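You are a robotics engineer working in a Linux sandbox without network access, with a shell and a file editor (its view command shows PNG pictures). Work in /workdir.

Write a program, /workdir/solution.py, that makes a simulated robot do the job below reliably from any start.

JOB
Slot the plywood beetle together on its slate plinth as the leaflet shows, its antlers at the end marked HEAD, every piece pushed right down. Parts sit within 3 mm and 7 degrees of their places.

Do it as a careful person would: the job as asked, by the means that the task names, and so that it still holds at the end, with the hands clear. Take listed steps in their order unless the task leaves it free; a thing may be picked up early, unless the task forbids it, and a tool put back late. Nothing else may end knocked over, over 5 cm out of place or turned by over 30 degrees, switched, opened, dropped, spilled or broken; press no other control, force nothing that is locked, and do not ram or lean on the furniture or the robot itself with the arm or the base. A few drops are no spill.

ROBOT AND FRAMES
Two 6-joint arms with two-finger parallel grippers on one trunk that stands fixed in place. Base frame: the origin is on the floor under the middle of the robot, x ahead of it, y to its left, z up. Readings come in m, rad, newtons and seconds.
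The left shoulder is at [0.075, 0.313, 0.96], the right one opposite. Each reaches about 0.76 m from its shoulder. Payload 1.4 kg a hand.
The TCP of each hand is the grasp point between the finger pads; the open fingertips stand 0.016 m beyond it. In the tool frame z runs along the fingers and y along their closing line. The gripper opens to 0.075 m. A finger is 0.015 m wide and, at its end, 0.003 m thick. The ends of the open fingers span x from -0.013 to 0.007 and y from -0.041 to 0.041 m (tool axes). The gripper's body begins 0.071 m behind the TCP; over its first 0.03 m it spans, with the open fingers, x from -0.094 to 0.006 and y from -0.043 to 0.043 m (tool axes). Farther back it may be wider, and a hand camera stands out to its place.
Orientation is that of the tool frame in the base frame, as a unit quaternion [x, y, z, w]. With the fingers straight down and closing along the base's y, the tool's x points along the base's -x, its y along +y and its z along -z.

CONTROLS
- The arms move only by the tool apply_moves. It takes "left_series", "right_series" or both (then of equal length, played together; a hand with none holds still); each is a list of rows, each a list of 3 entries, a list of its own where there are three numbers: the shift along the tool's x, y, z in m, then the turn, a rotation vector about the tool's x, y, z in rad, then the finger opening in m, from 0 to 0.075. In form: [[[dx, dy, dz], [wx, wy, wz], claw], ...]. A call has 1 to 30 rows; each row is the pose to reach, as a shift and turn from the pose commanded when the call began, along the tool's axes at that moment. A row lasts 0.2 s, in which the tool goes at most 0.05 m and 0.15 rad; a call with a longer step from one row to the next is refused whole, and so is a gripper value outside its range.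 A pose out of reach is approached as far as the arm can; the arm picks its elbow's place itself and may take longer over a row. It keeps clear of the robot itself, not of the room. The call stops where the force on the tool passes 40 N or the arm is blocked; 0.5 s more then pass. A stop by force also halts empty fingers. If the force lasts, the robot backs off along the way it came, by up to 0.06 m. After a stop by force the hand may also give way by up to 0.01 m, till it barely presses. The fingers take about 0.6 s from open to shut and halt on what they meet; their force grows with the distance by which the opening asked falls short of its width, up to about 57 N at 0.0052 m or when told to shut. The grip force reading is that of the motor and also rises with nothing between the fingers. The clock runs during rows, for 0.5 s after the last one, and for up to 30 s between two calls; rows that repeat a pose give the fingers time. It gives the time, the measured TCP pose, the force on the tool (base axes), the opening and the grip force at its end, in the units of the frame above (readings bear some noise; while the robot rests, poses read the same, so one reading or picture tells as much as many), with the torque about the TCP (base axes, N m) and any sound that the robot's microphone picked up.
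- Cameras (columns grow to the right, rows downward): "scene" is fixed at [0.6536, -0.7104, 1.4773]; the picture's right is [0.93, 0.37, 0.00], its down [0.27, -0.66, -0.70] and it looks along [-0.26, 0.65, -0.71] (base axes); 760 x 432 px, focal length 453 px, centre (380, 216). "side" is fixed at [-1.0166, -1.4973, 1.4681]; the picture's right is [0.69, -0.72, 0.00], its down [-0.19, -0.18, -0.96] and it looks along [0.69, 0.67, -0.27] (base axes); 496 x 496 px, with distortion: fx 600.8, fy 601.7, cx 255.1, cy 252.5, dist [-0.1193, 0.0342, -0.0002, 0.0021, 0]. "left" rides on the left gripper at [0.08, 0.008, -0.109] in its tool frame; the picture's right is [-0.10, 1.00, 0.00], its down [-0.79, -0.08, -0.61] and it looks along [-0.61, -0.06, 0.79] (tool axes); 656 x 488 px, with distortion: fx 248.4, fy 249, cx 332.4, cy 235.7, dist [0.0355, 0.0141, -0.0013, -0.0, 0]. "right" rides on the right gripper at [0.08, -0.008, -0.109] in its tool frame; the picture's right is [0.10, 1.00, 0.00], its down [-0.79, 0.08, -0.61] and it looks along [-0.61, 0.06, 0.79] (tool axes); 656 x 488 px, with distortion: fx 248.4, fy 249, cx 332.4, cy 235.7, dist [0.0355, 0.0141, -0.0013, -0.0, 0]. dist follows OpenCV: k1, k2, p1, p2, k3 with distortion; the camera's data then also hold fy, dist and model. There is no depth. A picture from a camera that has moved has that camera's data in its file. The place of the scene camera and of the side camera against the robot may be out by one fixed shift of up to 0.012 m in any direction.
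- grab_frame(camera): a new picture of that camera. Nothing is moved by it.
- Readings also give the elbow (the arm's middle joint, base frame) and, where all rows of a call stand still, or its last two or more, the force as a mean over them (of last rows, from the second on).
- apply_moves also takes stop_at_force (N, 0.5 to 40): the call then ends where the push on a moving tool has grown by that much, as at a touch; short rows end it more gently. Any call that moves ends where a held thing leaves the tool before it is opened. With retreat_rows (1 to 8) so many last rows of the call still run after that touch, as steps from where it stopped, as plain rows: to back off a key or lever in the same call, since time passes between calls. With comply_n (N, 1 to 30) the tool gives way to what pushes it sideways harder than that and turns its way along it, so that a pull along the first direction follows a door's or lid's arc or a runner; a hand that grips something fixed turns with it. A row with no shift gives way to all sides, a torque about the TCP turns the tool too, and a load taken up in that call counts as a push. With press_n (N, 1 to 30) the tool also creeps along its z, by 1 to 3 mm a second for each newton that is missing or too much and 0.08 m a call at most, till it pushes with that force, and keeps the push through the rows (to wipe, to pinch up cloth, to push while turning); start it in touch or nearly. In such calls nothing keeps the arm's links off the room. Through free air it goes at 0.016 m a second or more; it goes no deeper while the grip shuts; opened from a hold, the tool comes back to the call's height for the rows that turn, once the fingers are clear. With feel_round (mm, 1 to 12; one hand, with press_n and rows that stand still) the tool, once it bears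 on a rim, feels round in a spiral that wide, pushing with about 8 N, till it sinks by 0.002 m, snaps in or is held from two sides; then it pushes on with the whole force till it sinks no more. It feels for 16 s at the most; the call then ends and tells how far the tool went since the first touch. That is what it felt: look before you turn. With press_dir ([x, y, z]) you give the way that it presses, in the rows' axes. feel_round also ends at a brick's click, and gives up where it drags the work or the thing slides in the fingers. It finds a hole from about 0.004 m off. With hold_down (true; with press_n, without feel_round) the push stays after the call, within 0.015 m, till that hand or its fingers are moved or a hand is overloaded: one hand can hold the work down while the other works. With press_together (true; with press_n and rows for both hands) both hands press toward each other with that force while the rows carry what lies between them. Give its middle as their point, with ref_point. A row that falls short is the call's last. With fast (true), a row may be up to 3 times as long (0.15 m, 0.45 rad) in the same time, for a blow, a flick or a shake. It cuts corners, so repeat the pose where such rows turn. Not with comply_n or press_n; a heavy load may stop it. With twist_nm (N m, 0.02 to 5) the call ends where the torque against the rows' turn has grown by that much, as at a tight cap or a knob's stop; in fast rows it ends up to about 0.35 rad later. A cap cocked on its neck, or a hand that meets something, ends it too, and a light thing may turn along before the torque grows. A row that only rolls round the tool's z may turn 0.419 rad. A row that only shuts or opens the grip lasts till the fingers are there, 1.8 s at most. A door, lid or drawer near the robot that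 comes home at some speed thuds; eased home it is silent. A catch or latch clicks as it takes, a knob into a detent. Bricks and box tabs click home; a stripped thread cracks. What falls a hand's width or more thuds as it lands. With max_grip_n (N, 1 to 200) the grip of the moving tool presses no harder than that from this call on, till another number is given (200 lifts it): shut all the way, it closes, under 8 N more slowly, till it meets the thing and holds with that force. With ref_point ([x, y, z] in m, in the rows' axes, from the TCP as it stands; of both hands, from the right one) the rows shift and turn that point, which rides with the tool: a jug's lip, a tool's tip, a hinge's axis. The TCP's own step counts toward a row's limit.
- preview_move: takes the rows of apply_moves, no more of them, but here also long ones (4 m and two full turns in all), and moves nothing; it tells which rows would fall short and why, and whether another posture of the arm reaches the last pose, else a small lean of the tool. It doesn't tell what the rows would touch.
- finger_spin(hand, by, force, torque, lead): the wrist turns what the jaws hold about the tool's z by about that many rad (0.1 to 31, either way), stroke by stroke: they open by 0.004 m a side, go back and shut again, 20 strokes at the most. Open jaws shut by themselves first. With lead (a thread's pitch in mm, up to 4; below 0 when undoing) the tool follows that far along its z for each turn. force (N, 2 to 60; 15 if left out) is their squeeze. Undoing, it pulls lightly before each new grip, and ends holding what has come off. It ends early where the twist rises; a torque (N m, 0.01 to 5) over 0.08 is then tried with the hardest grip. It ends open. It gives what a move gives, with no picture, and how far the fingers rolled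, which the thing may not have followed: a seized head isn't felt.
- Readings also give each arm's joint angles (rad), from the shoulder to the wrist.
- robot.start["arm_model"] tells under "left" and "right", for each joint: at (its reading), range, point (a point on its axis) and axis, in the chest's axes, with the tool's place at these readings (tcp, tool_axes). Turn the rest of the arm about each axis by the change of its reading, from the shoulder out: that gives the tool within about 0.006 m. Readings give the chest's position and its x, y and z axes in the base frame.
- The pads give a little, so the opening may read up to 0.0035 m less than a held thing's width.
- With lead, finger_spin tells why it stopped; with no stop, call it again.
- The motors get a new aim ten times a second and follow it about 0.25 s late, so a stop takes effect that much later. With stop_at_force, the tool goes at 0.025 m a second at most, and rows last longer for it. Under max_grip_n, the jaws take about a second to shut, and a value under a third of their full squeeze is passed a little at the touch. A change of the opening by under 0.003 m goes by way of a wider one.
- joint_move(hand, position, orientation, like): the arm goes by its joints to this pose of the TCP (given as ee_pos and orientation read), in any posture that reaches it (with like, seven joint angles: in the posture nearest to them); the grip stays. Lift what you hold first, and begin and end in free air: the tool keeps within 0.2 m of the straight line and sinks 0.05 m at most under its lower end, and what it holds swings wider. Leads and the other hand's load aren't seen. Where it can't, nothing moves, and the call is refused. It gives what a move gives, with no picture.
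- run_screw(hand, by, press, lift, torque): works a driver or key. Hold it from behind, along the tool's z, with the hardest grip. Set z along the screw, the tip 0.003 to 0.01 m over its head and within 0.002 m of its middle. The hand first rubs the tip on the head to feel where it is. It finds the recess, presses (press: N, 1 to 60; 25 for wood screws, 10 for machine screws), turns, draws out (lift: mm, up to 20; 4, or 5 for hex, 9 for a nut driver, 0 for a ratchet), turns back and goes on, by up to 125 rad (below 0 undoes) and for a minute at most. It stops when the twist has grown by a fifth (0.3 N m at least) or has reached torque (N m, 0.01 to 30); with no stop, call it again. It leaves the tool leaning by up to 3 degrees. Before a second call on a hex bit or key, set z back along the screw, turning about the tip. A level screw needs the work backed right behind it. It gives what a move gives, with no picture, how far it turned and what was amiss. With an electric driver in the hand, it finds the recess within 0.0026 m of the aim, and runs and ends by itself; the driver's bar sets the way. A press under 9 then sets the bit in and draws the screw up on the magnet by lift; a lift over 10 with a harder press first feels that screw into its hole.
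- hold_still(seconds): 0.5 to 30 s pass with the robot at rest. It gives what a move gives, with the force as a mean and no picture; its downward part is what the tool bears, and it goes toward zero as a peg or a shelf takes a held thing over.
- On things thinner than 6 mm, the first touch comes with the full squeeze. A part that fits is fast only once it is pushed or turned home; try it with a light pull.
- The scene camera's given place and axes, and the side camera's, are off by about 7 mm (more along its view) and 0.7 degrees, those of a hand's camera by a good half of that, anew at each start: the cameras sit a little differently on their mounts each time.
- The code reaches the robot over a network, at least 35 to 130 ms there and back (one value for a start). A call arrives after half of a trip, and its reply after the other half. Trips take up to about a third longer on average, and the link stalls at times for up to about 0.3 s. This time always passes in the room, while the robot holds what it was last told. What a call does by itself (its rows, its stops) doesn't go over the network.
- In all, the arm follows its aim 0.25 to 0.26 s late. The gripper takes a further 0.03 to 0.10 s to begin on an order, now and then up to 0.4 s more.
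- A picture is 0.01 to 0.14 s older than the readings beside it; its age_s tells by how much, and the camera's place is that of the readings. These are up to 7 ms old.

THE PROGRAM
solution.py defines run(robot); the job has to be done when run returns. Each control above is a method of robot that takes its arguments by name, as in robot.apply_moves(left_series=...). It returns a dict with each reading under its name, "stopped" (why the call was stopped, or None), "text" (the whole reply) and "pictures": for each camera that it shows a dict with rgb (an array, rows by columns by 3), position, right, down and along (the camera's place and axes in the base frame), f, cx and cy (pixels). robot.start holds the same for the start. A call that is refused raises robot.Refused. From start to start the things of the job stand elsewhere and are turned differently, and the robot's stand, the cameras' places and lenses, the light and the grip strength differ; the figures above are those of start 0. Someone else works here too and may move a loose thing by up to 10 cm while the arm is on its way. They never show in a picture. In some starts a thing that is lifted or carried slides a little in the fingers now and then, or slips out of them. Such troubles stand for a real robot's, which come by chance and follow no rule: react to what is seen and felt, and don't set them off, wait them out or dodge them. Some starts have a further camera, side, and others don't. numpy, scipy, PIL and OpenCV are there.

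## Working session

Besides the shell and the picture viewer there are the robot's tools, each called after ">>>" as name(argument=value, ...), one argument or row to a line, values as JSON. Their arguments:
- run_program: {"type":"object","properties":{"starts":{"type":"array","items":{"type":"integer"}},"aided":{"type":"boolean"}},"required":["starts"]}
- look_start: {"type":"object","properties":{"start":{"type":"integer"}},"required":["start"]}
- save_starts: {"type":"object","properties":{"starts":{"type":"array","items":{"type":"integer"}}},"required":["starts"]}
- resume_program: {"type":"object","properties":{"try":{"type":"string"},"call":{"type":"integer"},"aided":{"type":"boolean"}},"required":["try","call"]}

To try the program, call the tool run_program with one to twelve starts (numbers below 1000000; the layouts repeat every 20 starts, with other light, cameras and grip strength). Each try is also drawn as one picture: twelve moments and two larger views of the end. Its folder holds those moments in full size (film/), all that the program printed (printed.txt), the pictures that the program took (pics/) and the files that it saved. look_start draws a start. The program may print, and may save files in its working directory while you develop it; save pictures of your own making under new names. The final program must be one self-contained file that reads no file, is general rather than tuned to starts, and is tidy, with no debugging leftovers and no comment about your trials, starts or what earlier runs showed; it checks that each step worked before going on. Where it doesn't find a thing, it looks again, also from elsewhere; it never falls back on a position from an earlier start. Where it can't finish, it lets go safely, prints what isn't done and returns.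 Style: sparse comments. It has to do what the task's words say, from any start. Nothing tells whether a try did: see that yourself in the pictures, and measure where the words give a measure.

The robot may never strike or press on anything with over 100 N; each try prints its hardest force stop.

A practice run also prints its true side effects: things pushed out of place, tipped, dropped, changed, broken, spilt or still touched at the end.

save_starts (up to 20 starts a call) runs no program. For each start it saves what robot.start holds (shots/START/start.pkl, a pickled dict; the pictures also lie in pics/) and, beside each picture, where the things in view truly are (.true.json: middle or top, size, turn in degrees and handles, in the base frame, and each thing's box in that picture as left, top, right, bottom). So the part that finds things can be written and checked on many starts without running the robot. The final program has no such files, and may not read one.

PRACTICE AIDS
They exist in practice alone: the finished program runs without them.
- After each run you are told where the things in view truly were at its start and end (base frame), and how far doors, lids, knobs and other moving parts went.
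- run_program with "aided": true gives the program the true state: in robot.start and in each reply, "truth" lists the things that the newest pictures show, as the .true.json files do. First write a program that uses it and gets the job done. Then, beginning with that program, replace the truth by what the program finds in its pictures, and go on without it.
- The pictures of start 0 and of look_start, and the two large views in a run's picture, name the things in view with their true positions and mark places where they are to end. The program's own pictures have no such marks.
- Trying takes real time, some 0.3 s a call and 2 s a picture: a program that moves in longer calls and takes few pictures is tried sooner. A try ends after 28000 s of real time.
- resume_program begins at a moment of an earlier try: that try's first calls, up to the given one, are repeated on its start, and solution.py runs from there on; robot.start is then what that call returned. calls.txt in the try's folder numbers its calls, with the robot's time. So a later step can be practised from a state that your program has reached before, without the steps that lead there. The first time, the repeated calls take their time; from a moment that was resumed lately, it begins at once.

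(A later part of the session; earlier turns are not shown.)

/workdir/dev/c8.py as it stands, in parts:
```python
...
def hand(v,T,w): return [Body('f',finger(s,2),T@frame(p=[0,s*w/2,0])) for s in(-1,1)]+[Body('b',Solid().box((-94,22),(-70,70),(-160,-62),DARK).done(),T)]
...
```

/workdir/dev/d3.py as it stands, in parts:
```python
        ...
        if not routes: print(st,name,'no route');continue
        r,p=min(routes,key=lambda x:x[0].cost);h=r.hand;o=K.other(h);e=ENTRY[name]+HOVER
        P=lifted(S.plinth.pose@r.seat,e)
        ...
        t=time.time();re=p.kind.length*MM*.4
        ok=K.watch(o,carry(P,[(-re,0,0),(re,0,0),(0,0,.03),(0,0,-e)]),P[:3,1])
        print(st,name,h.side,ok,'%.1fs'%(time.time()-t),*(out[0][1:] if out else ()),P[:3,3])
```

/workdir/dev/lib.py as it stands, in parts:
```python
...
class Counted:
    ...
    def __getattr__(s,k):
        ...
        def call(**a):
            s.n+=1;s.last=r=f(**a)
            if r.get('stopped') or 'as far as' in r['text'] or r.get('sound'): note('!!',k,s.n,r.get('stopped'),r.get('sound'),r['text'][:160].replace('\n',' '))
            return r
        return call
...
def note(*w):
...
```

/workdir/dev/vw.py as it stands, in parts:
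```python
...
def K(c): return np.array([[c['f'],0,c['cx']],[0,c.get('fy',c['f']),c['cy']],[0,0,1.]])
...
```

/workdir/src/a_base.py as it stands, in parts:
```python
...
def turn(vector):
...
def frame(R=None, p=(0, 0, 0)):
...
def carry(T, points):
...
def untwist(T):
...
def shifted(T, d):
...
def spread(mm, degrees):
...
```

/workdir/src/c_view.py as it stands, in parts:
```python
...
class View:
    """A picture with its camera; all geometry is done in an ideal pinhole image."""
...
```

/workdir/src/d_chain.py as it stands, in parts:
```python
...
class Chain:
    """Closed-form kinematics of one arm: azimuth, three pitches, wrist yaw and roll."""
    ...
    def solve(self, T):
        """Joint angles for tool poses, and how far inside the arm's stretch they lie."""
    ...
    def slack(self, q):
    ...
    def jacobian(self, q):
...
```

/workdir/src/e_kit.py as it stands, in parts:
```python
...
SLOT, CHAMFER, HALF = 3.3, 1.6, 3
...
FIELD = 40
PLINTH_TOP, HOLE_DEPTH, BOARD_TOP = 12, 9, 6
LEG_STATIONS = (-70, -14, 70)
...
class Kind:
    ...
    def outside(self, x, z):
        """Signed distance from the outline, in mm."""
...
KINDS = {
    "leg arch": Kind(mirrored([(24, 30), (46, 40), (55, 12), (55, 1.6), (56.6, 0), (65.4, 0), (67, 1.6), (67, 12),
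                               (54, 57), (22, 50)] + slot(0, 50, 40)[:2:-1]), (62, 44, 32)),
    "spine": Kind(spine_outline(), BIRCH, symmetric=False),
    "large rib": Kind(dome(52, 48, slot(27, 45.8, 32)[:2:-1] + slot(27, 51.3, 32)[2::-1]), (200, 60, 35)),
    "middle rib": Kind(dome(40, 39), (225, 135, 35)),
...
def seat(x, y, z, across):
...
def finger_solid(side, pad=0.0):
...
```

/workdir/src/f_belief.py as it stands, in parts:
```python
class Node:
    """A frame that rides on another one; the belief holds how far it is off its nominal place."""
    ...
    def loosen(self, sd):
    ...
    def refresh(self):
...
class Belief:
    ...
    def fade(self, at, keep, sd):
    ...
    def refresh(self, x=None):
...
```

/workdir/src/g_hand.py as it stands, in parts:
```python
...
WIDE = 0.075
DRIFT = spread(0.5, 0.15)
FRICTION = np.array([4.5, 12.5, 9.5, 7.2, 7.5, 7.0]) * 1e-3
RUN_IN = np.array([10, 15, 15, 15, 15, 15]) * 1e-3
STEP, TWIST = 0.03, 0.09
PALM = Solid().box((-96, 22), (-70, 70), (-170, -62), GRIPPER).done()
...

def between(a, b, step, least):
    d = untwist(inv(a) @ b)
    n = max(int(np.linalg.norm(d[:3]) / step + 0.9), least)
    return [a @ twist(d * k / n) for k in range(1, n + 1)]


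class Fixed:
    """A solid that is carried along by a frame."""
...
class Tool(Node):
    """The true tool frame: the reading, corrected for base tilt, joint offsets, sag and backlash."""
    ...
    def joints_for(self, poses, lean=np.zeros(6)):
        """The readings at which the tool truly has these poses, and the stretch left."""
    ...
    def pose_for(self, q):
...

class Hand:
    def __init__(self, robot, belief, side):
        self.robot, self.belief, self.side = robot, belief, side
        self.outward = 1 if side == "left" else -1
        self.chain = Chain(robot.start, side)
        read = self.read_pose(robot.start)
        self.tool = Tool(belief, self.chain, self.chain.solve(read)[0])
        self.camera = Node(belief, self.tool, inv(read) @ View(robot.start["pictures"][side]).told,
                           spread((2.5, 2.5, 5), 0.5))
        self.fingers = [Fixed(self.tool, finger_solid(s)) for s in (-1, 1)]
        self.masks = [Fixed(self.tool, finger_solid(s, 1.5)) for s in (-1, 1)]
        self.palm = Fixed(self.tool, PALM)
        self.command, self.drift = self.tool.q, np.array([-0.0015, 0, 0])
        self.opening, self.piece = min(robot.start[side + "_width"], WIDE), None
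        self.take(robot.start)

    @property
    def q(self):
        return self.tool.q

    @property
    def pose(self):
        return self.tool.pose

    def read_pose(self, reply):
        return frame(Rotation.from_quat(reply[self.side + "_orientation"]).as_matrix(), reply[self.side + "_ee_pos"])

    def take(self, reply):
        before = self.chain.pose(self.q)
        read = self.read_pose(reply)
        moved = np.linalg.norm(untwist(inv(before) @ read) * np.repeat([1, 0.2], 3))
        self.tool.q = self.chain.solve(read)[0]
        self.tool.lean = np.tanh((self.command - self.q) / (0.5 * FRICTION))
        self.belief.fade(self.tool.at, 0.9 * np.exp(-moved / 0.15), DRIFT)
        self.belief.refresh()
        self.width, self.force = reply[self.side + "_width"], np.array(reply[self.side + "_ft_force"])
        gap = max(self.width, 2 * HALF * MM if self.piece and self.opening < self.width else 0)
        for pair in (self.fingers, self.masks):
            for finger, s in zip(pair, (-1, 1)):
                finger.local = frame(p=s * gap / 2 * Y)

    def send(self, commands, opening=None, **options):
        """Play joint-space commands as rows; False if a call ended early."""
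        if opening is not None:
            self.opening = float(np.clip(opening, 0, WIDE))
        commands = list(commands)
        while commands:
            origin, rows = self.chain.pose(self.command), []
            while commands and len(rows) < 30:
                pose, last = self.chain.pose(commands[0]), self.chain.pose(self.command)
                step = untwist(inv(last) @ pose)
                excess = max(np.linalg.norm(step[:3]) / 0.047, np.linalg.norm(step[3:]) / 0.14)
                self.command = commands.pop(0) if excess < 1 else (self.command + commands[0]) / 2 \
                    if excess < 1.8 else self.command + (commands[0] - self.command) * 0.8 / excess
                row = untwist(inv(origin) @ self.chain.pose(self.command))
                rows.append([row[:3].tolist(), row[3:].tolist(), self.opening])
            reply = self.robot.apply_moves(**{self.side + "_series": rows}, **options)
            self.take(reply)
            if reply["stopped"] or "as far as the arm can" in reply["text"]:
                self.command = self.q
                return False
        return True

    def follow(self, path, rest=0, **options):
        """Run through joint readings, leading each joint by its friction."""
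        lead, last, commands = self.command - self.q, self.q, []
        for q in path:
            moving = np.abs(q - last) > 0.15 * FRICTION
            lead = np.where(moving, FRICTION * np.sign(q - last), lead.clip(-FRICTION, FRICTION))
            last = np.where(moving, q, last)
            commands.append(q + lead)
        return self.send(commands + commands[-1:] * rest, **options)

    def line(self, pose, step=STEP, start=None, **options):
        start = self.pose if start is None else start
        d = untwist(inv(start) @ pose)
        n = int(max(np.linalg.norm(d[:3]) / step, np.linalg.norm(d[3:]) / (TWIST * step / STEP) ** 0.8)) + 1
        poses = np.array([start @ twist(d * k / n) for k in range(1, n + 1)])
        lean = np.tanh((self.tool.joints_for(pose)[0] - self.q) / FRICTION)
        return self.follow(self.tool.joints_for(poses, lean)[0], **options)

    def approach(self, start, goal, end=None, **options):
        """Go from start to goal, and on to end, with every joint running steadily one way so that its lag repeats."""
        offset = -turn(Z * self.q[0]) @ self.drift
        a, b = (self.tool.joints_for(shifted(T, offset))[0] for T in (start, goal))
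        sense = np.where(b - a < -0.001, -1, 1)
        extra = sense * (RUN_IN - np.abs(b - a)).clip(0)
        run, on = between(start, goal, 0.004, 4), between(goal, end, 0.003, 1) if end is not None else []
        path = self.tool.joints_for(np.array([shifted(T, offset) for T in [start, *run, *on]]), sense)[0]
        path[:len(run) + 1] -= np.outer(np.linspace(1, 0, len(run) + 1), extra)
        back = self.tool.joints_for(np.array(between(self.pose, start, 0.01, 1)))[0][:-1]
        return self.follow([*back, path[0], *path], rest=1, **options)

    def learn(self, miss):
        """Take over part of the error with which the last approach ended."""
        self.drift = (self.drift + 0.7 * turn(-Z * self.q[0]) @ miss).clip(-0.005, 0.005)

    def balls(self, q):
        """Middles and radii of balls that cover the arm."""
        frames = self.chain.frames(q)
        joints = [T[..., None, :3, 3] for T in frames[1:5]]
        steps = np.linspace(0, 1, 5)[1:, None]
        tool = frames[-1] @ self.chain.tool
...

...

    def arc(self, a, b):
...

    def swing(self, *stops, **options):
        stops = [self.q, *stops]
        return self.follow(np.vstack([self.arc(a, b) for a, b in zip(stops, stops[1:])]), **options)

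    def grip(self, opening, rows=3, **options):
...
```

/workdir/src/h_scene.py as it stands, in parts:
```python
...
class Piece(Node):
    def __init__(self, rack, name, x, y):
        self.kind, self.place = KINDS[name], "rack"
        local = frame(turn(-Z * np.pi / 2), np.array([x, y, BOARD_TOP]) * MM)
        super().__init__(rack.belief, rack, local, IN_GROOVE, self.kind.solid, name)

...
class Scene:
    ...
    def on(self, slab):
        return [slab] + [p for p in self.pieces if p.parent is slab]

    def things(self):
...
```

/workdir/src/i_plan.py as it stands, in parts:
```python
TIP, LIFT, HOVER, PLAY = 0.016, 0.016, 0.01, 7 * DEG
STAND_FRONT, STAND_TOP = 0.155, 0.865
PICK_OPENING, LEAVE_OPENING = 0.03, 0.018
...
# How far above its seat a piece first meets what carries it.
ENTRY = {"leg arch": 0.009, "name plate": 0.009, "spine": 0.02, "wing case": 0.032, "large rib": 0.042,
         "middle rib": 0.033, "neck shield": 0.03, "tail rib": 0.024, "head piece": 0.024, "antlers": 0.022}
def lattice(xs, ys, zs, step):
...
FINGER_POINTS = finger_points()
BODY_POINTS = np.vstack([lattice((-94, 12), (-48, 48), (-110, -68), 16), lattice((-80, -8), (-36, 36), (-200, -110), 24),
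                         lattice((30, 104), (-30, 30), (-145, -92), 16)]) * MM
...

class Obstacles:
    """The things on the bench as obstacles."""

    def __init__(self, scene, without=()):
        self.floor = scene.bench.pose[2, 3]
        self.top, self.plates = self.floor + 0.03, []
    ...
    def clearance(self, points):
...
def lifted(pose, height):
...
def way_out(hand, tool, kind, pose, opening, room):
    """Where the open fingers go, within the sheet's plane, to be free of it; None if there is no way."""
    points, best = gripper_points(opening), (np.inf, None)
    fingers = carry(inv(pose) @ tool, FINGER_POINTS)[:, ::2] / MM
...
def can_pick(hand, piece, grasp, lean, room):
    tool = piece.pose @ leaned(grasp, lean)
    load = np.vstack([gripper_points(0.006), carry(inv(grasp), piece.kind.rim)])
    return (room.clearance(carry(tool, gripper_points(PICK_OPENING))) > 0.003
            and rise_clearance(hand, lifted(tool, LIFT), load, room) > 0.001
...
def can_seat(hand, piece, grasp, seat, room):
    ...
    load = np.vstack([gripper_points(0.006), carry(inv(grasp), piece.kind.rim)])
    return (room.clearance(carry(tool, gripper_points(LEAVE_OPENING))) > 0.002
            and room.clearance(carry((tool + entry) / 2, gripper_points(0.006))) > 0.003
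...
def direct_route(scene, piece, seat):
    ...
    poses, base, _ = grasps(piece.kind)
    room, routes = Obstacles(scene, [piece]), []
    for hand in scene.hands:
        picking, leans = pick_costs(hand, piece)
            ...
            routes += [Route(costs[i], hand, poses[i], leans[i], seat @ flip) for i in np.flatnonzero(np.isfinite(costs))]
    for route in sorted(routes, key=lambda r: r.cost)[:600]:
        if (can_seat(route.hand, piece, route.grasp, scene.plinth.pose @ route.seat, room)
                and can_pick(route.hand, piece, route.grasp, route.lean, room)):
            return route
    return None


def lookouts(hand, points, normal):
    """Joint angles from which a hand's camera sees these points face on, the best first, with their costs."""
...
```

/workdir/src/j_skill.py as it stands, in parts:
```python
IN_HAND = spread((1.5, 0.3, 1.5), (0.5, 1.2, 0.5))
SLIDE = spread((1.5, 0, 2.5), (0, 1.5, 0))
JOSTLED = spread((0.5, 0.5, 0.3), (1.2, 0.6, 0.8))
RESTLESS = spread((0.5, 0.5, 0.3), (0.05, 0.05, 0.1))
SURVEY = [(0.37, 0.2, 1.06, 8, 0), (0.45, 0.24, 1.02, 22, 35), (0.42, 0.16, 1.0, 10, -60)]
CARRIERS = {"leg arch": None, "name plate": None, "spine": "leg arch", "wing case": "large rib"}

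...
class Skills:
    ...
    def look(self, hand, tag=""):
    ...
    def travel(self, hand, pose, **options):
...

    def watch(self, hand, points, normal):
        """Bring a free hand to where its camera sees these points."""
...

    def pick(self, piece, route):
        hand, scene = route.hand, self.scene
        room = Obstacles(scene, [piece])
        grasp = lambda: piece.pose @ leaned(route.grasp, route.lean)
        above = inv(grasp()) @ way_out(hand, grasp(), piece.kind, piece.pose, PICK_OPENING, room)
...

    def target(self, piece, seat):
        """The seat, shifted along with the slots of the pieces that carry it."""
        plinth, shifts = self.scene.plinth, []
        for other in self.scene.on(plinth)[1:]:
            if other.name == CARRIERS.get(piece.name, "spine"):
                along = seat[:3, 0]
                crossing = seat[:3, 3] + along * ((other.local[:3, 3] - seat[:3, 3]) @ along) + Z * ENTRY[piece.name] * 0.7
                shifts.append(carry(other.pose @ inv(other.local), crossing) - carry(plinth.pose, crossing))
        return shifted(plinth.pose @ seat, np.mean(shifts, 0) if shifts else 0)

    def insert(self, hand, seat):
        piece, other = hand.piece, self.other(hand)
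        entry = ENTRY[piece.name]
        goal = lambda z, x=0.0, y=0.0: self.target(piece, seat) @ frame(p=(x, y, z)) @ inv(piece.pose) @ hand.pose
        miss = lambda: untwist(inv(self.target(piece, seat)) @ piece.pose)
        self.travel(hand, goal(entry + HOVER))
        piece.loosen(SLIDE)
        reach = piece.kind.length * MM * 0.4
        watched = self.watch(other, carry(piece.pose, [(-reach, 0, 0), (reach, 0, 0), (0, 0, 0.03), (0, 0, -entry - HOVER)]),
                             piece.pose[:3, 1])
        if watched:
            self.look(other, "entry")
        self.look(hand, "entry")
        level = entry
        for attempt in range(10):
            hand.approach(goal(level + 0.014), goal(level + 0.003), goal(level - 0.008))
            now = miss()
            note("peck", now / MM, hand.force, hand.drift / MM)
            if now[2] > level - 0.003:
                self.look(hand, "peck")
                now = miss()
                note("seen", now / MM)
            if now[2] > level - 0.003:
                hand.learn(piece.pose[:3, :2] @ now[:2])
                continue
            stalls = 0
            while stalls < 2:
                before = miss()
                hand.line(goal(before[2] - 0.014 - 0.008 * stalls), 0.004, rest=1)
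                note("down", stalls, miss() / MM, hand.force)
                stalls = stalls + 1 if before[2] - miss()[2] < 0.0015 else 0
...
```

View /workdir/pics/a.png

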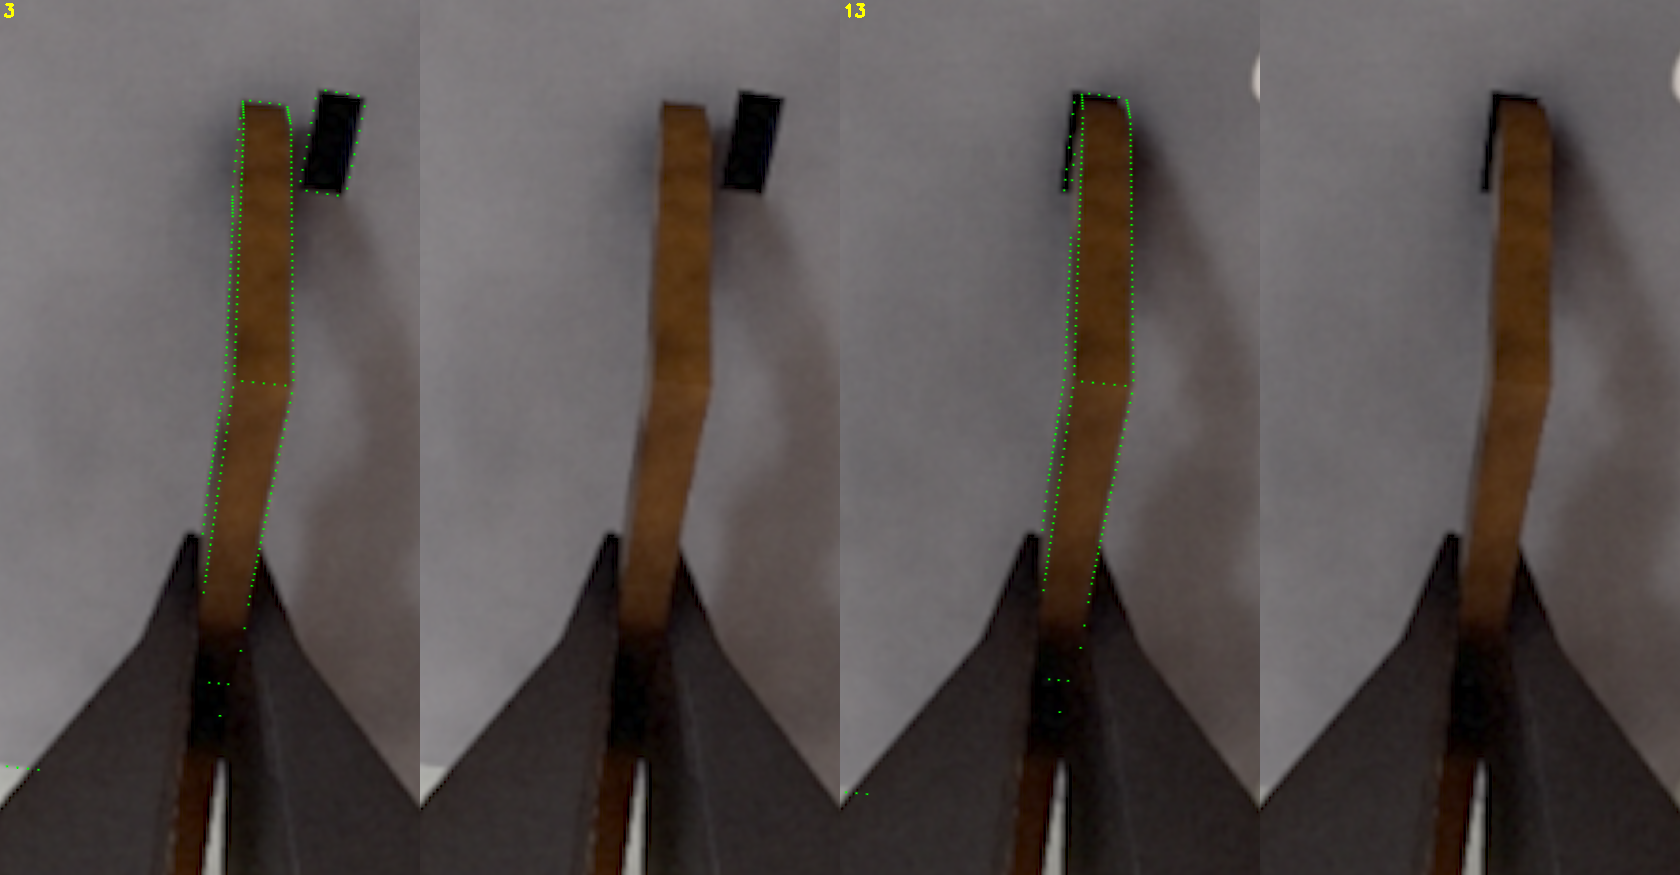

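```bash
cd /workdir; python - <<'EOF'
p='src/e_kit.py';s=open(p).read()
s=s.replace("PLINTH_TOP, HOLE_DEPTH, BOARD_TOP = 12, 9, 6","PLINTH_TOP, HOLE_DEPTH, BOARD_TOP = 12, 10.3, 6")
open(p,'w').write(s)

p='src/g_hand.py';s=open(p).read()
a=s.index('class Hand:')
s=s[:a]+'''class Hand:
    def __init__(self, robot, belief, side):
        self.robot, self.belief, self.side = robot, belief, side
        self.outward = 1 if side == "left" else -1
        self.chain = Chain(robot.start, side)
        read = self.read_pose(robot.start)
        self.tool = Tool(belief, self.chain, self.chain.solve(read)[0])
        self.camera = Node(belief, self.tool, inv(read) @ View(robot.start["pictures"][side]).told,
                           spread((2.5, 2.5, 5), 0.5))
        self.fingers = [Fixed(self.tool, finger_solid(s)) for s in (-1, 1)]
        self.masks = [Fixed(self.tool, finger_solid(s, 1.5)) for s in (-1, 1)]
        self.palm = Fixed(self.tool, PALM)
        self.command = self.aim = self.tool.q
        self.drift, self.synced = np.zeros(6), False
        self.opening, self.piece = min(robot.start[side + "_width"], WIDE), None
        self.take(robot.start)

    @property
    def q(self):
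        return self.tool.q

    @property
    def pose(self):
        return self.tool.pose

    def read_pose(self, reply):
        return frame(Rotation.from_quat(reply[self.side + "_orientation"]).as_matrix(), reply[self.side + "_ee_pos"])

    def take(self, reply):
        before = self.chain.pose(self.q)
        read = self.read_pose(reply)
        moved = np.linalg.norm(untwist(inv(before) @ read) * np.repeat([1, 0.2], 3))
        self.tool.q = self.chain.solve(read)[0]
        self.tool.lean = np.tanh((self.command - self.q) / (0.5 * FRICTION))
        self.belief.fade(self.tool.at, 0.9 * np.exp(-moved / 0.15), DRIFT)
        self.belief.refresh()
        self.width, self.force = reply[self.side + "_width"], np.array(reply[self.side + "_ft_force"])
        self.angles = list(reply[self.side + "_joint angles"])
        gap = max(self.width, 2 * HALF * MM if self.piece and self.opening < self.width else 0)
        for pair in (self.fingers, self.masks):
            for finger, s in zip(pair, (-1, 1)):
                finger.local = frame(p=s * gap / 2 * Y)

    def sync(self):
        """Rows count from the commanded pose, which no reading tells; a move to a named pose makes it known."""
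        pose = self.chain.pose(self.q)
        try:
            reply = self.robot.joint_move(hand=self.side, position=pose[:3, 3].tolist(), like=self.angles,
                                          orientation=Rotation.from_matrix(pose[:3, :3]).as_quat().tolist())
        except self.robot.Refused:
            return
        self.command, self.synced = self.q, not reply["stopped"]
        self.take(reply)

    def send(self, commands, opening=None, **options):
        """Play joint-space commands as rows; False if a call ended early."""
        if opening is not None:
            self.opening = float(np.clip(opening, 0, WIDE))
        commands = list(commands)
        while commands:
            origin, rows = self.chain.pose(self.command), []
            while commands and len(rows) < 30:
                pose, last = self.chain.pose(commands[0]), self.chain.pose(self.command)
                step = untwist(inv(last) @ pose)
                excess = max(np.linalg.norm(step[:3]) / 0.047, np.linalg.norm(step[3:]) / 0.14)
                self.command = commands.pop(0) if excess < 1 else (self.command + commands[0]) / 2 \\
                    if excess < 1.8 else self.command + (commands[0] - self.command) * 0.8 / excess
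                row = untwist(inv(origin) @ self.chain.pose(self.command))
                rows.append([row[:3].tolist(), row[3:].tolist(), self.opening])
            reply = self.robot.apply_moves(**{self.side + "_series": rows}, **options)
            self.take(reply)
            if reply["stopped"] or "as far as the arm can" in reply["text"]:
                self.command, self.aim, self.synced = self.q, self.q, False
                return False
        return True

    def follow(self, path, rest=0, onward=False, **options):
        """Run through joint readings, leading each joint by its friction."""
        last, commands = self.aim if onward else self.q, []
        lead = self.command - last
        for q in path:
            moving = np.abs(q - last) > 0.15 * FRICTION
            lead = np.where(moving, FRICTION * np.sign(q - last), lead.clip(-FRICTION, FRICTION))
            last = np.where(moving, q, last)
            commands.append(q + lead)
        self.aim = path[-1]
        return self.send(commands + commands[-1:] * rest, **options)

    def line(self, pose, step=STEP, **options):
        lean = np.tanh((self.tool.joints_for(pose)[0] - self.q) / FRICTION)
        return self.follow(self.tool.joints_for(np.array(between(self.pose, pose, step)), lean)[0], **options)

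    def aiming(self, poses, lean):
        """Joint readings for these poses, less the error with which the arm has lately arrived."""
        shift, spin_ = -self.drift.reshape(2, 3) @ turn(Z * self.q[0]).T
        return self.tool.joints_for(np.array([frame(turn(spin_) @ T[:3, :3], T[:3, 3] + shift) for T in poses]), lean)[0]

    def approach(self, start, goal, end=None, **options):
        """Go from start to goal, and on to end, with every joint running steadily one way so that its lag repeats."""
        a, b = self.aiming([start, goal], 0 * self.q)
        sense = np.where(b - a < -0.001, -1, 1)
        extra = sense * (RUN_IN - np.abs(b - a)).clip(0)
        run, on = between(start, goal, 0.005, 4), between(goal, end, 0.003) if end is not None else []
        path = self.aiming([start, *run, *on], sense)
        path[:len(run) + 1] -= np.outer(np.linspace(len(run) / 4, 0, len(run) + 1).clip(0, 1), extra)
        back = self.tool.joints_for(np.array(between(self.pose, start, 0.01)))[0][:-1]
        return self.follow([*back, path[0], *path], rest=1, **options)

    def go_on(self, pose):
        """Continue an approach from where it was aimed."""
        end = self.aiming([pose], self.tool.lean)[0]
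        rows = len(between(self.chain.pose(self.aim), self.chain.pose(end), 0.004))
        return self.follow(np.linspace(self.aim, end, rows + 1)[1:], rest=1, onward=True)

    def learn(self, shift, spin_=(0, 0, 0)):
        """Take over part of the error with which the last approach ended."""
        gain = 0.8 if np.linalg.norm(shift) > 0.0012 else 0.4
        miss = np.array([gain * shift, 0.5 * np.array(spin_)]) @ turn(Z * self.q[0])
        self.drift = (self.drift + miss.ravel()).clip(-DRIFT_LIMIT, DRIFT_LIMIT)

    def push(self, force, point, sink=0.0):
        """Bear on a point with a force, by winding up the soft joints; the tool may first sink that far."""
        wrench = np.r_[force, np.cross(point - self.pose[:3, 3], force)]
        wind = self.chain.jacobian(self.q).T @ wrench / STIFFNESS
        base = self.q + np.diff(self.tool.joints_for(np.array([self.pose, shifted(self.pose, -sink * Z)]))[0], axis=0)[0]
        command = base + wind + FRICTION * np.tanh(wind / FRICTION)
        return self.send([*np.linspace(self.command, command, 5)[1:], command])

    def ease(self):
        self.aim = self.q
        return self.send(np.linspace(self.command, self.q, 3)[[1, 2, 2]])

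'''+s[s.index('    def balls(self, q):'):]
s=s.replace('''    def swing(self, *stops, **options):
''','''    def swing(self, *stops, **options):
        if not self.synced:
            self.sync()
''')
s=s.replace('''RUN_IN = ''','''STIFFNESS = np.array([80, 80, 80, 10, 10, 10])
DRIFT_LIMIT = spread(5, 0.8)
RUN_IN = ''',1)
s=s.replace("STEP, TWIST = 0.03, 0.09","STEP, TWIST = 0.04, 0.12")
s=s.replace('''def between(a, b, step, least):
    d = untwist(inv(a) @ b)
    n = max(int(np.linalg.norm(d[:3]) / step + 0.9), least)''','''def between(a, b, step, least=1):
    d = untwist(inv(a) @ b)
    n = max(int(max(np.linalg.norm(d[:3]), 0.2 * np.linalg.norm(d[3:])) / step + 0.9), least)''')
open(p,'w').write(s)

p='src/h_scene.py';s=open(p).read()
s=s.replace('''        self.kind, self.place = KINDS[name], "rack"
''','''        self.kind, self.place, self.seat = KINDS[name], "rack", None
''')
s=s.replace('''        return [slab] + [p for p in self.pieces if p.parent is slab]
''','''        return [slab] + [p for p in self.pieces if slab in (p.parent, p.parent.parent)]

    def seated(self, name=None):
        return [p for p in self.pieces if p.place == "seated" and name in (None, p.name)]
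''')
open(p,'w').write(s)

p='src/i_plan.py';s=open(p).read()
s=s.replace('''ENTRY = {"leg arch": 0.009, "name plate": 0.009,''','''ENTRY = {"leg arch": 0.0103, "name plate": 0.0103,''')
a=s.index('BODY_POINTS =');b=s.index('class Obstacles')
s=s[:a]+'''

@cache
def gripper_points(opening, pad=5):
    finger = FINGER_POINTS + opening / 2 * Y
    body = [lattice((-94, 7 + pad), (-43 - pad, 43 + pad), (-110, -71 + pad / 2), 12),
            lattice((-80, -8), (-36, 36), (-200, -110), 24), lattice((30, 104), (-30, 30), (-145, -92), 16)]
    return np.vstack([finger, finger * (1, -1, 1), np.vstack(body) * MM])


'''+s[b:]
s=s.replace('''    def __init__(self, scene, without=()):
        self.floor = scene.bench.pose[2, 3]''','''    def __init__(self, scene, without=(), pad=5):
        self.floor, self.pad = scene.bench.pose[2, 3], pad''')
s=s.replace("points, best = gripper_points(opening), (np.inf, None)","points, best = gripper_points(opening, room.pad), (np.inf, None)")
s=s.replace("gripper_points(0.006)","gripper_points(0.006, room.pad)").replace("gripper_points(PICK_OPENING)","gripper_points(PICK_OPENING, room.pad)").replace("gripper_points(LEAVE_OPENING)","gripper_points(LEAVE_OPENING, room.pad)")
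s=s.replace('''    room, routes = Obstacles(scene, [piece]), []
''','''    routes = []
''')
s=s.replace('''    for route in sorted(routes, key=lambda r: r.cost)[:600]:
        if (can_seat(route.hand, piece, route.grasp, scene.plinth.pose @ route.seat, room)
                and can_pick(route.hand, piece, route.grasp, route.lean, room)):
            return route
    return None
''','''    for pad in (5, 0):
        room = Obstacles(scene, [piece], pad)
        for route in sorted(routes, key=lambda r: r.cost)[:900]:
            if (can_seat(route.hand, piece, route.grasp, scene.plinth.pose @ route.seat, room)
                    and can_pick(route.hand, piece, route.grasp, route.lean, room)):
                return route
    return None
''')
s=s[:s.index('def lookouts')]+'''def lookouts(hand, other, room, kind, pose, drop):
    """Joint angles from which a hand sees a piece face on, now and once it has sunk by drop; the best first."""
    rng = np.random.default_rng(1)
    q = rng.uniform((-1.3, -2.4, 0.3, 0.5, -0.7, -1.8), (1.3, -0.2, 2.4, 1.7, 0.7, 1.8), (40000, 6))
    q[:, 3] -= q[:, 1] + q[:, 2]
    q = np.vstack([hand.q, q[hand.chain.slack(q) > 0.15]])
    cameras = hand.tool.pose_for(q) @ inv(hand.pose) @ hand.camera.pose
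    reach = 0.4 * kind.length * MM
    rays = carry(pose, [(-reach, 0, 0), (reach, 0, 0), (0, 0, 0.03), (0, 0, -drop)]) - cameras[:, None, :3, 3]
    local = rays @ cameras[:, :3, :3]
    u, v = np.abs(local[..., 0]) / local[..., 2], local[..., 1] / local[..., 2]
    free = (local[..., 2] > 0.1) & (u < 1.0) & (v > -0.75) & ((v < -0.12) | ((u > 0.5) & (v < 0.15)))
    ray = rays.mean(1)
    distance = np.linalg.norm(ray, axis=1)
    facing, dip = np.abs(ray @ pose[:3, 1]) / distance, -ray[:, 2] / distance
    balls, radii = hand.balls(q)
    roomy = (balls[:, 8:, 0] - radii[8:]).min(1) > STAND_FRONT - 0.02
    fit = np.flatnonzero(free.all(1) & (facing > 0.3) & (dip > 0.2) & roomy)
    cost = (distance / 0.2) ** 2 / facing + 4 * (dip - 0.5) ** 2
    cost[0] *= 0.7
    rim = carry(pose, kind.rim[np.linspace(0, len(kind.rim) // 2, 20).astype(int)]) - drop * Z
    cost = cost[fit] / (0.03 + in_sight(cameras[fit, :3, 3], rim, room, other, drop).mean(1))
    cost += 0.3 * np.abs(q[fit] - hand.q).max(1)
    return q[fit[np.argsort(cost)]], np.sort(cost)


def in_sight(eyes, points, room, hand, drop):
    """Which points each eye sees past the pieces and past an arm that has sunk by drop."""
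    rays = points - eyes[:, None]
    seen = np.ones(rays.shape[:2], bool)
    for kind, T, _ in room.plates:
        a, d = carry(T, eyes)[:, None], rays @ T[:3, :3].T
        t = -a[..., 1] / (d[..., 1] + 1e-9)
        hit = (a + t.clip(0, 1)[..., None] * d) / MM
        seen &= (t < 0) | (t > 0.98) | (kind.outside(hit[..., 0], hit[..., 2]) > 0)
    for middle, radius in zip(*(np.delete(a, 9, 0) for a in hand.balls(hand.q))):
        to = (middle - drop * Z - eyes)[:, None]
        t = ((to * rays).sum(-1) / (rays ** 2).sum(-1)).clip(0, 1)
        seen &= np.linalg.norm(to - t[..., None] * rays, axis=-1) > 0.8 * radius
    return seen
'''
open(p,'w').write(s)

p='src/j_skill.py';s=open(p).read()
s=s.replace('''IN_HAND = spread((1.5, 0.3, 1.5), (0.5, 1.2, 0.5))''','''IN_HAND = spread((1.5, 0.15, 1.5), (0.25, 1.2, 0.25))''')
s=s.replace('''JOSTLED = spread((0.5, 0.5, 0.3), (1.2, 0.6, 0.8))
''','''# How far a seated piece may stand off its seat within its play.
SLACK = {"leg arch": spread((0.5, 0.4, 0.4), (1.5, 0.3, 0.3)), "spine": spread((1, 0.5, 0.7), (0.7, 0.5, 0.3)),
         "name plate": spread((0.4, 0.4, 0.4), (2, 0.3, 0.4)), "wing case": spread((0.6, 0.5, 0.5), (1.5, 0.5, 0.8))}
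RIB_SLACK = spread((0.3, 0.4, 0.4), (1.2, 0.7, 1.5))
''')
a=s.index('    def watch(');b=s.index('    def pick(')
s=s[:a]+'''    def watch(self, hand, piece, drop=0.0):
        """Bring a free hand to where its camera sees the piece."""
        other, room = self.other(hand), Obstacles(self.scene, [piece])
        body = gripper_points(WIDE)
        for q, cost in zip(*lookouts(hand, other, room, piece.kind, piece.pose, drop)):
            points = carry(hand.tool.pose_for(q), body)
            if hand.gap(q, other) > 0.05 and points[:, 2].min() > room.top + 0.025 and room.clearance(points) > 0.025:
                if np.array_equal(q, hand.q):
                    return True
                stops, gap = self.stops(hand, hand.tool.pose_for(q))
                if gap > 0.035:
                    note("watch", "%.1f" % cost, q)
                    return hand.swing(*stops, rest=2, opening=WIDE)
        return False

'''+s[b:]
s=s.replace("room = Obstacles(scene, [piece])\n        grasp","room = Obstacles(scene, [piece], 0)\n        grasp")
s=s[:s.index('    def target(')]+'''    def target(self, piece, seat):
        """The seat, shifted along with the slots of the pieces that carry it."""
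        plinth, shifts = self.scene.plinth, []
        for other in self.scene.seated(CARRIERS.get(piece.name, "spine")):
            along = seat[:3, 0]
            crossing = seat[:3, 3] + along * ((other.seat[:3, 3] - seat[:3, 3]) @ along) + Z * ENTRY[piece.name] * 0.7
            shifts.append(carry(other.pose @ inv(other.seat), crossing) - carry(plinth.pose, crossing))
        return shifted(plinth.pose @ seat, np.mean(shifts, 0) if shifts else 0)

    def inward(self, seat):
        """The way toward the body from a seat beyond the outer legs, where a plain push would tip the beetle."""
        overhang = (abs(seat[0, 3]) - LEG_STATIONS[-1] * MM) / 0.042
        return -np.sign(seat[0, 3]) * max(overhang, 0) * self.scene.plinth.pose[:3, 0]

    def press(self, hand, piece, seat, height):
        inward = self.inward(seat)
        force = 5.5 * inward - (10 - 4 * np.linalg.norm(inward)) * Z
        hand.push(force, carry(piece.pose, 0.012 * Z), np.clip(height, 0, 0.009))

    def insert(self, hand, seat):
        piece, other = hand.piece, self.other(hand)
        entry, outward = ENTRY[piece.name], -0.0005 * self.inward(seat)
        goal = lambda z: shifted(self.target(piece, seat), z * Z + outward) @ inv(piece.pose) @ hand.pose
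        miss = lambda: untwist(piece.pose @ inv(self.target(piece, seat)))
        offset = lambda: piece.pose[:3, 3] - self.target(piece, seat)[:3, 3] - outward
        said = lambda: untwist(inv(self.target(piece, seat)) @ piece.pose) / MM
        self.travel(hand, goal(entry + HOVER))
        piece.loosen(SLIDE)
        eye = other if self.watch(other, piece, entry + HOVER) else hand
        for viewer in dict.fromkeys([eye, hand]):
            self.look(viewer, "entry")
        level, gentle = entry, np.linalg.norm(outward) > 0.0003
        for attempt in range(20):
            hand.approach(goal(level + 0.014), goal(level + 0.003), goal(level - (0.006 if gentle else 0.009)))
            note("peck", said(), hand.force, hand.drift / MM)
            if offset()[2] > level - 0.004:
                if attempt % 3 == 1:
                    piece.loosen(SLIDE / 2)
                    self.look(eye, "peck")
                self.look(hand, "peck")
                note("seen", said())
            if offset()[2] > level - 0.003:
                hand.learn(offset() * (1, 1, 0), miss()[3:] * (0, 0, 1))
                continue
            while offset()[2] > (0.008 if gentle else 0.004):
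                before = offset()
                if np.linalg.norm(before[:2]) > 0.0012:
                    hand.learn(before * (0.6, 0.6, 0))
                hand.go_on(goal(max(before[2] - (0.009 if gentle else 0.015), 0.003 if gentle else -0.004)))
                note("down", said(), hand.force)
                if before[2] - offset()[2] < 0.0015:
                    break
            if offset()[2] < 0.0105 or not gentle:
                self.press(hand, piece, seat, offset()[2])
                note("pressed", said(), hand.force)
                if 0.003 < offset()[2] < 0.0105:
                    self.press(hand, piece, seat, offset()[2])
                    note("pressed", said(), hand.force)
            hand.ease()
            piece.loosen(SLIDE / 2)
            self.jostle()
            self.look(eye, "down")
            note("seen", said())
            if offset()[2] < 0.0025:
                return True
            self.look(hand, "stalled")
            level = min(offset()[2], entry)
        return False

    def jostle(self):
        for piece in self.scene.seated():
            self.belief.fade(piece.at, 0.7, SLACK.get(piece.name, RIB_SLACK))
        self.belief.refresh()

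    def release(self, hand, seat):
        piece, scene = hand.piece, self.scene
        hand.grip(LEAVE_OPENING, 3)
        room = Obstacles(scene, pad=0)
        spine = scene.seated("spine") if piece.name != "name plate" else []
        parent, local = (spine[0], inv(spine[0].seat) @ seat) if spine else (scene.plinth, seat)
        piece.place, piece.seat, hand.piece = "seated", seat, None
        piece.put(parent, local, SLACK.get(piece.name, RIB_SLACK) + spread((0, 0, 1), 0))
        self.jostle()
        away = way_out(hand, hand.pose, piece.kind, piece.pose, LEAVE_OPENING, room)
        hand.line(lifted(hand.pose, 0.025) if away is None else away, 0.008, rest=1)
        self.look(self.other(hand), "left")
        note("seated", piece.name, piece.off / MM, piece.sd / MM)
'''
s=s.replace('''CARRIERS = {"leg arch": None, "name plate": None,''','''CARRIERS = {"leg arch": "plinth", "name plate": "plinth",''')
open(p,'w').write(s)

p='dev/lib.py';s=open(p).read()
s=s.replace("""or 'as far as' in r['text'] or r.get('sound'): note('!!',k,s.n,r.get('stopped'),r.get('sound'),r['text'][:160].replace('\\n',' '))""",
"""or [l for l in r['text'].split('\\n') if l.strip() and not l.strip().startswith(('clock','left_','right_','chest'))] and k!='grab_frame': note('!!',k,s.n,r.get('stopped'),' '.join(l for l in r['text'].split('\\n') if not l.strip().startswith(('clock','left_','right_','chest')))[:260])""")
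open(p,'w').write(s)
p='solution.py';s=open(p).read()
s=s.replace("        r,p=min(","        if not any(x[0] for x in routes): print('no route',name);return\n        r,p=min(")
open(p,'w').write(s)
p='dev/d3.py';s=open(p).read()
s=s.replace("ok=K.watch(o,carry(P,[(-re,0,0),(re,0,0),(0,0,.03),(0,0,-e)]),P[:3,1])","pp=p.pose;p.pose=P;ok=K.watch(o,p,e);p.pose=pp")
open(p,'w').write(s)
EOF
cd dev; python d3.py | awk '{print $1,$2,$3,$4,$5,$6,$7}' | tr '\n' ';'
```

```text
3 leg arch right True 0.3s 3.2;3 spine right True 0.2s 5.2 [-0.21;3 large rib left True 0.2s 2.4;3 neck shield left True 0.2s 2.3;3 head piece left True 0.2s 2.5;3 name plate right True 0.2s 7.7;4 leg arch right True 0.1s 3.0;4 spine right True 0.1s 5.1 [-0.03;4 large rib left True 0.1s 2.5;4 neck shield left True 0.1s 2.2;4 head piece left True 0.1s 2.3;4 name plate right True 0.2s 4.4;7 leg arch left True 0.2s 3.6;7 spine right True 0.1s 4.6 [;7 large rib left True 0.1s 3.9;7 neck shield left True 0.2s 3.4;7 head piece left True 0.1s 2.8;7 name plate left True 0.2s 2.7;11 leg arch right True 0.1s 4.6;11 spine right True 0.1s 2.6 [-0.03;11 large rib left True 0.2s 2.4;11 neck shield left True 0.2s 3.1;11 head piece left True 0.2s 3.0;11 name plate right True 0.2s 3.2;0 leg arch left True 0.2s 2.7;0 spine right True 0.1s 2.5 [-0.07;0 large rib left True 0.1s 2.5;0 neck shield left True 0.2s 2.4;0 head piece left True 0.2s 1.9;0 name plate right True 0.2s 3.0;
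```

```bash
cd /workdir; ls; ls src dev; wc -l src/*.py dev/*.py solution.py; cat solution.py
```

```text
dev
pics
runs
shots
solution.py
src
start0
dev:
__pycache__
ba.py
c1.py
c10.py
c11.py
c12.py
c2.py
c3.py
c4.py
c5.py
c6.py
c7.py
c8.py
c9.py
d1.py
d2.py
d3.py
e1.py
eng.py
flatposes.pkl
geo.py
kin0.py
lib.py
mot0.py
mot1.py
mot2.py
ov.py
p1.py
rackposes.pkl
shapes.py
survey.pkl
survey2.pkl
t1.py
t2.py
t3.py
t4.py
t5.py
t6.py
t7.py
t8.py
t9.py
vw.py

src:
a_base.py
b_solid.py
c_view.py
d_chain.py
e_kit.py
f_belief.py
g_hand.py
h_scene.py
i_plan.py
j_skill.py
    61 src/a_base.py
    63 src/b_solid.py
   158 src/c_view.py
    76 src/d_chain.py
   136 src/e_kit.py
   153 src/f_belief.py
   228 src/g_hand.py
   149 src/h_scene.py
   245 src/i_plan.py
   218 src/j_skill.py
    48 dev/ba.py
    20 dev/c1.py
    38 dev/c10.py
    23 dev/c11.py
    18 dev/c12.py
     8 dev/c2.py
    14 dev/c3.py
     4 dev/c4.py
    12 dev/c5.py
    18 dev/c6.py
    27 dev/c7.py
    38 dev/c8.py
    21 dev/c9.py
     7 dev/d1.py
    27 dev/d2.py
    14 dev/d3.py
    20 dev/e1.py
    46 dev/eng.py
    12 dev/geo.py
    31 dev/kin0.py
    65 dev/lib.py
    38 dev/mot0.py
    60 dev/mot1.py
    41 dev/mot2.py
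     6 dev/ov.py
    15 dev/p1.py
    63 dev/shapes.py
    22 dev/t1.py
     7 dev/t2.py
    36 dev/t3.py
    15 dev/t4.py
    17 dev/t5.py
    50 dev/t6.py
    11 dev/t7.py
    11 dev/t8.py
    11 dev/t9.py
    35 dev/vw.py
    21 solution.py
  2457 total
import sys; sys.path.insert(0,'/workdir/dev')
from lib import *
RESUME=None
def run(robot):
    robot=Counted(robot)
    if RESUME:
        K,robot.n=load('/workdir/runs/'+RESUME,robot)
    else:
        K=Skills(robot);K.survey()
    S=K.scene
    for k,(name,seat) in enumerate(sum(STEPS,[])):
        if k<len(S.on(S.plinth))-1: continue
        dump((K,robot.n),'c%02d.pkl'%k)
        routes=[(direct_route(S,p,seat),p) for p in S.pieces if p.name==name and p.place=='rack']
        if not any(x[0] for x in routes): print('no route',name);return
        r,p=min([x for x in routes if x[0]],key=lambda x:x[0].cost)
        note('=====',k,'call',robot.n,name,r.hand.side,'cost %.1f lean %.0f tilt %.0f'%(r.cost,r.lean/DEG,np.arcsin(r.grasp[0,2])/DEG),r.grasp[:3,3]/MM)
        if not K.pick(p,r): print('pick failed',name);return
        if not K.insert(r.hand,r.seat): print('insert failed',name);return
        K.release(r.hand,r.seat)
    for h in K.hands: K.park(h)
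```

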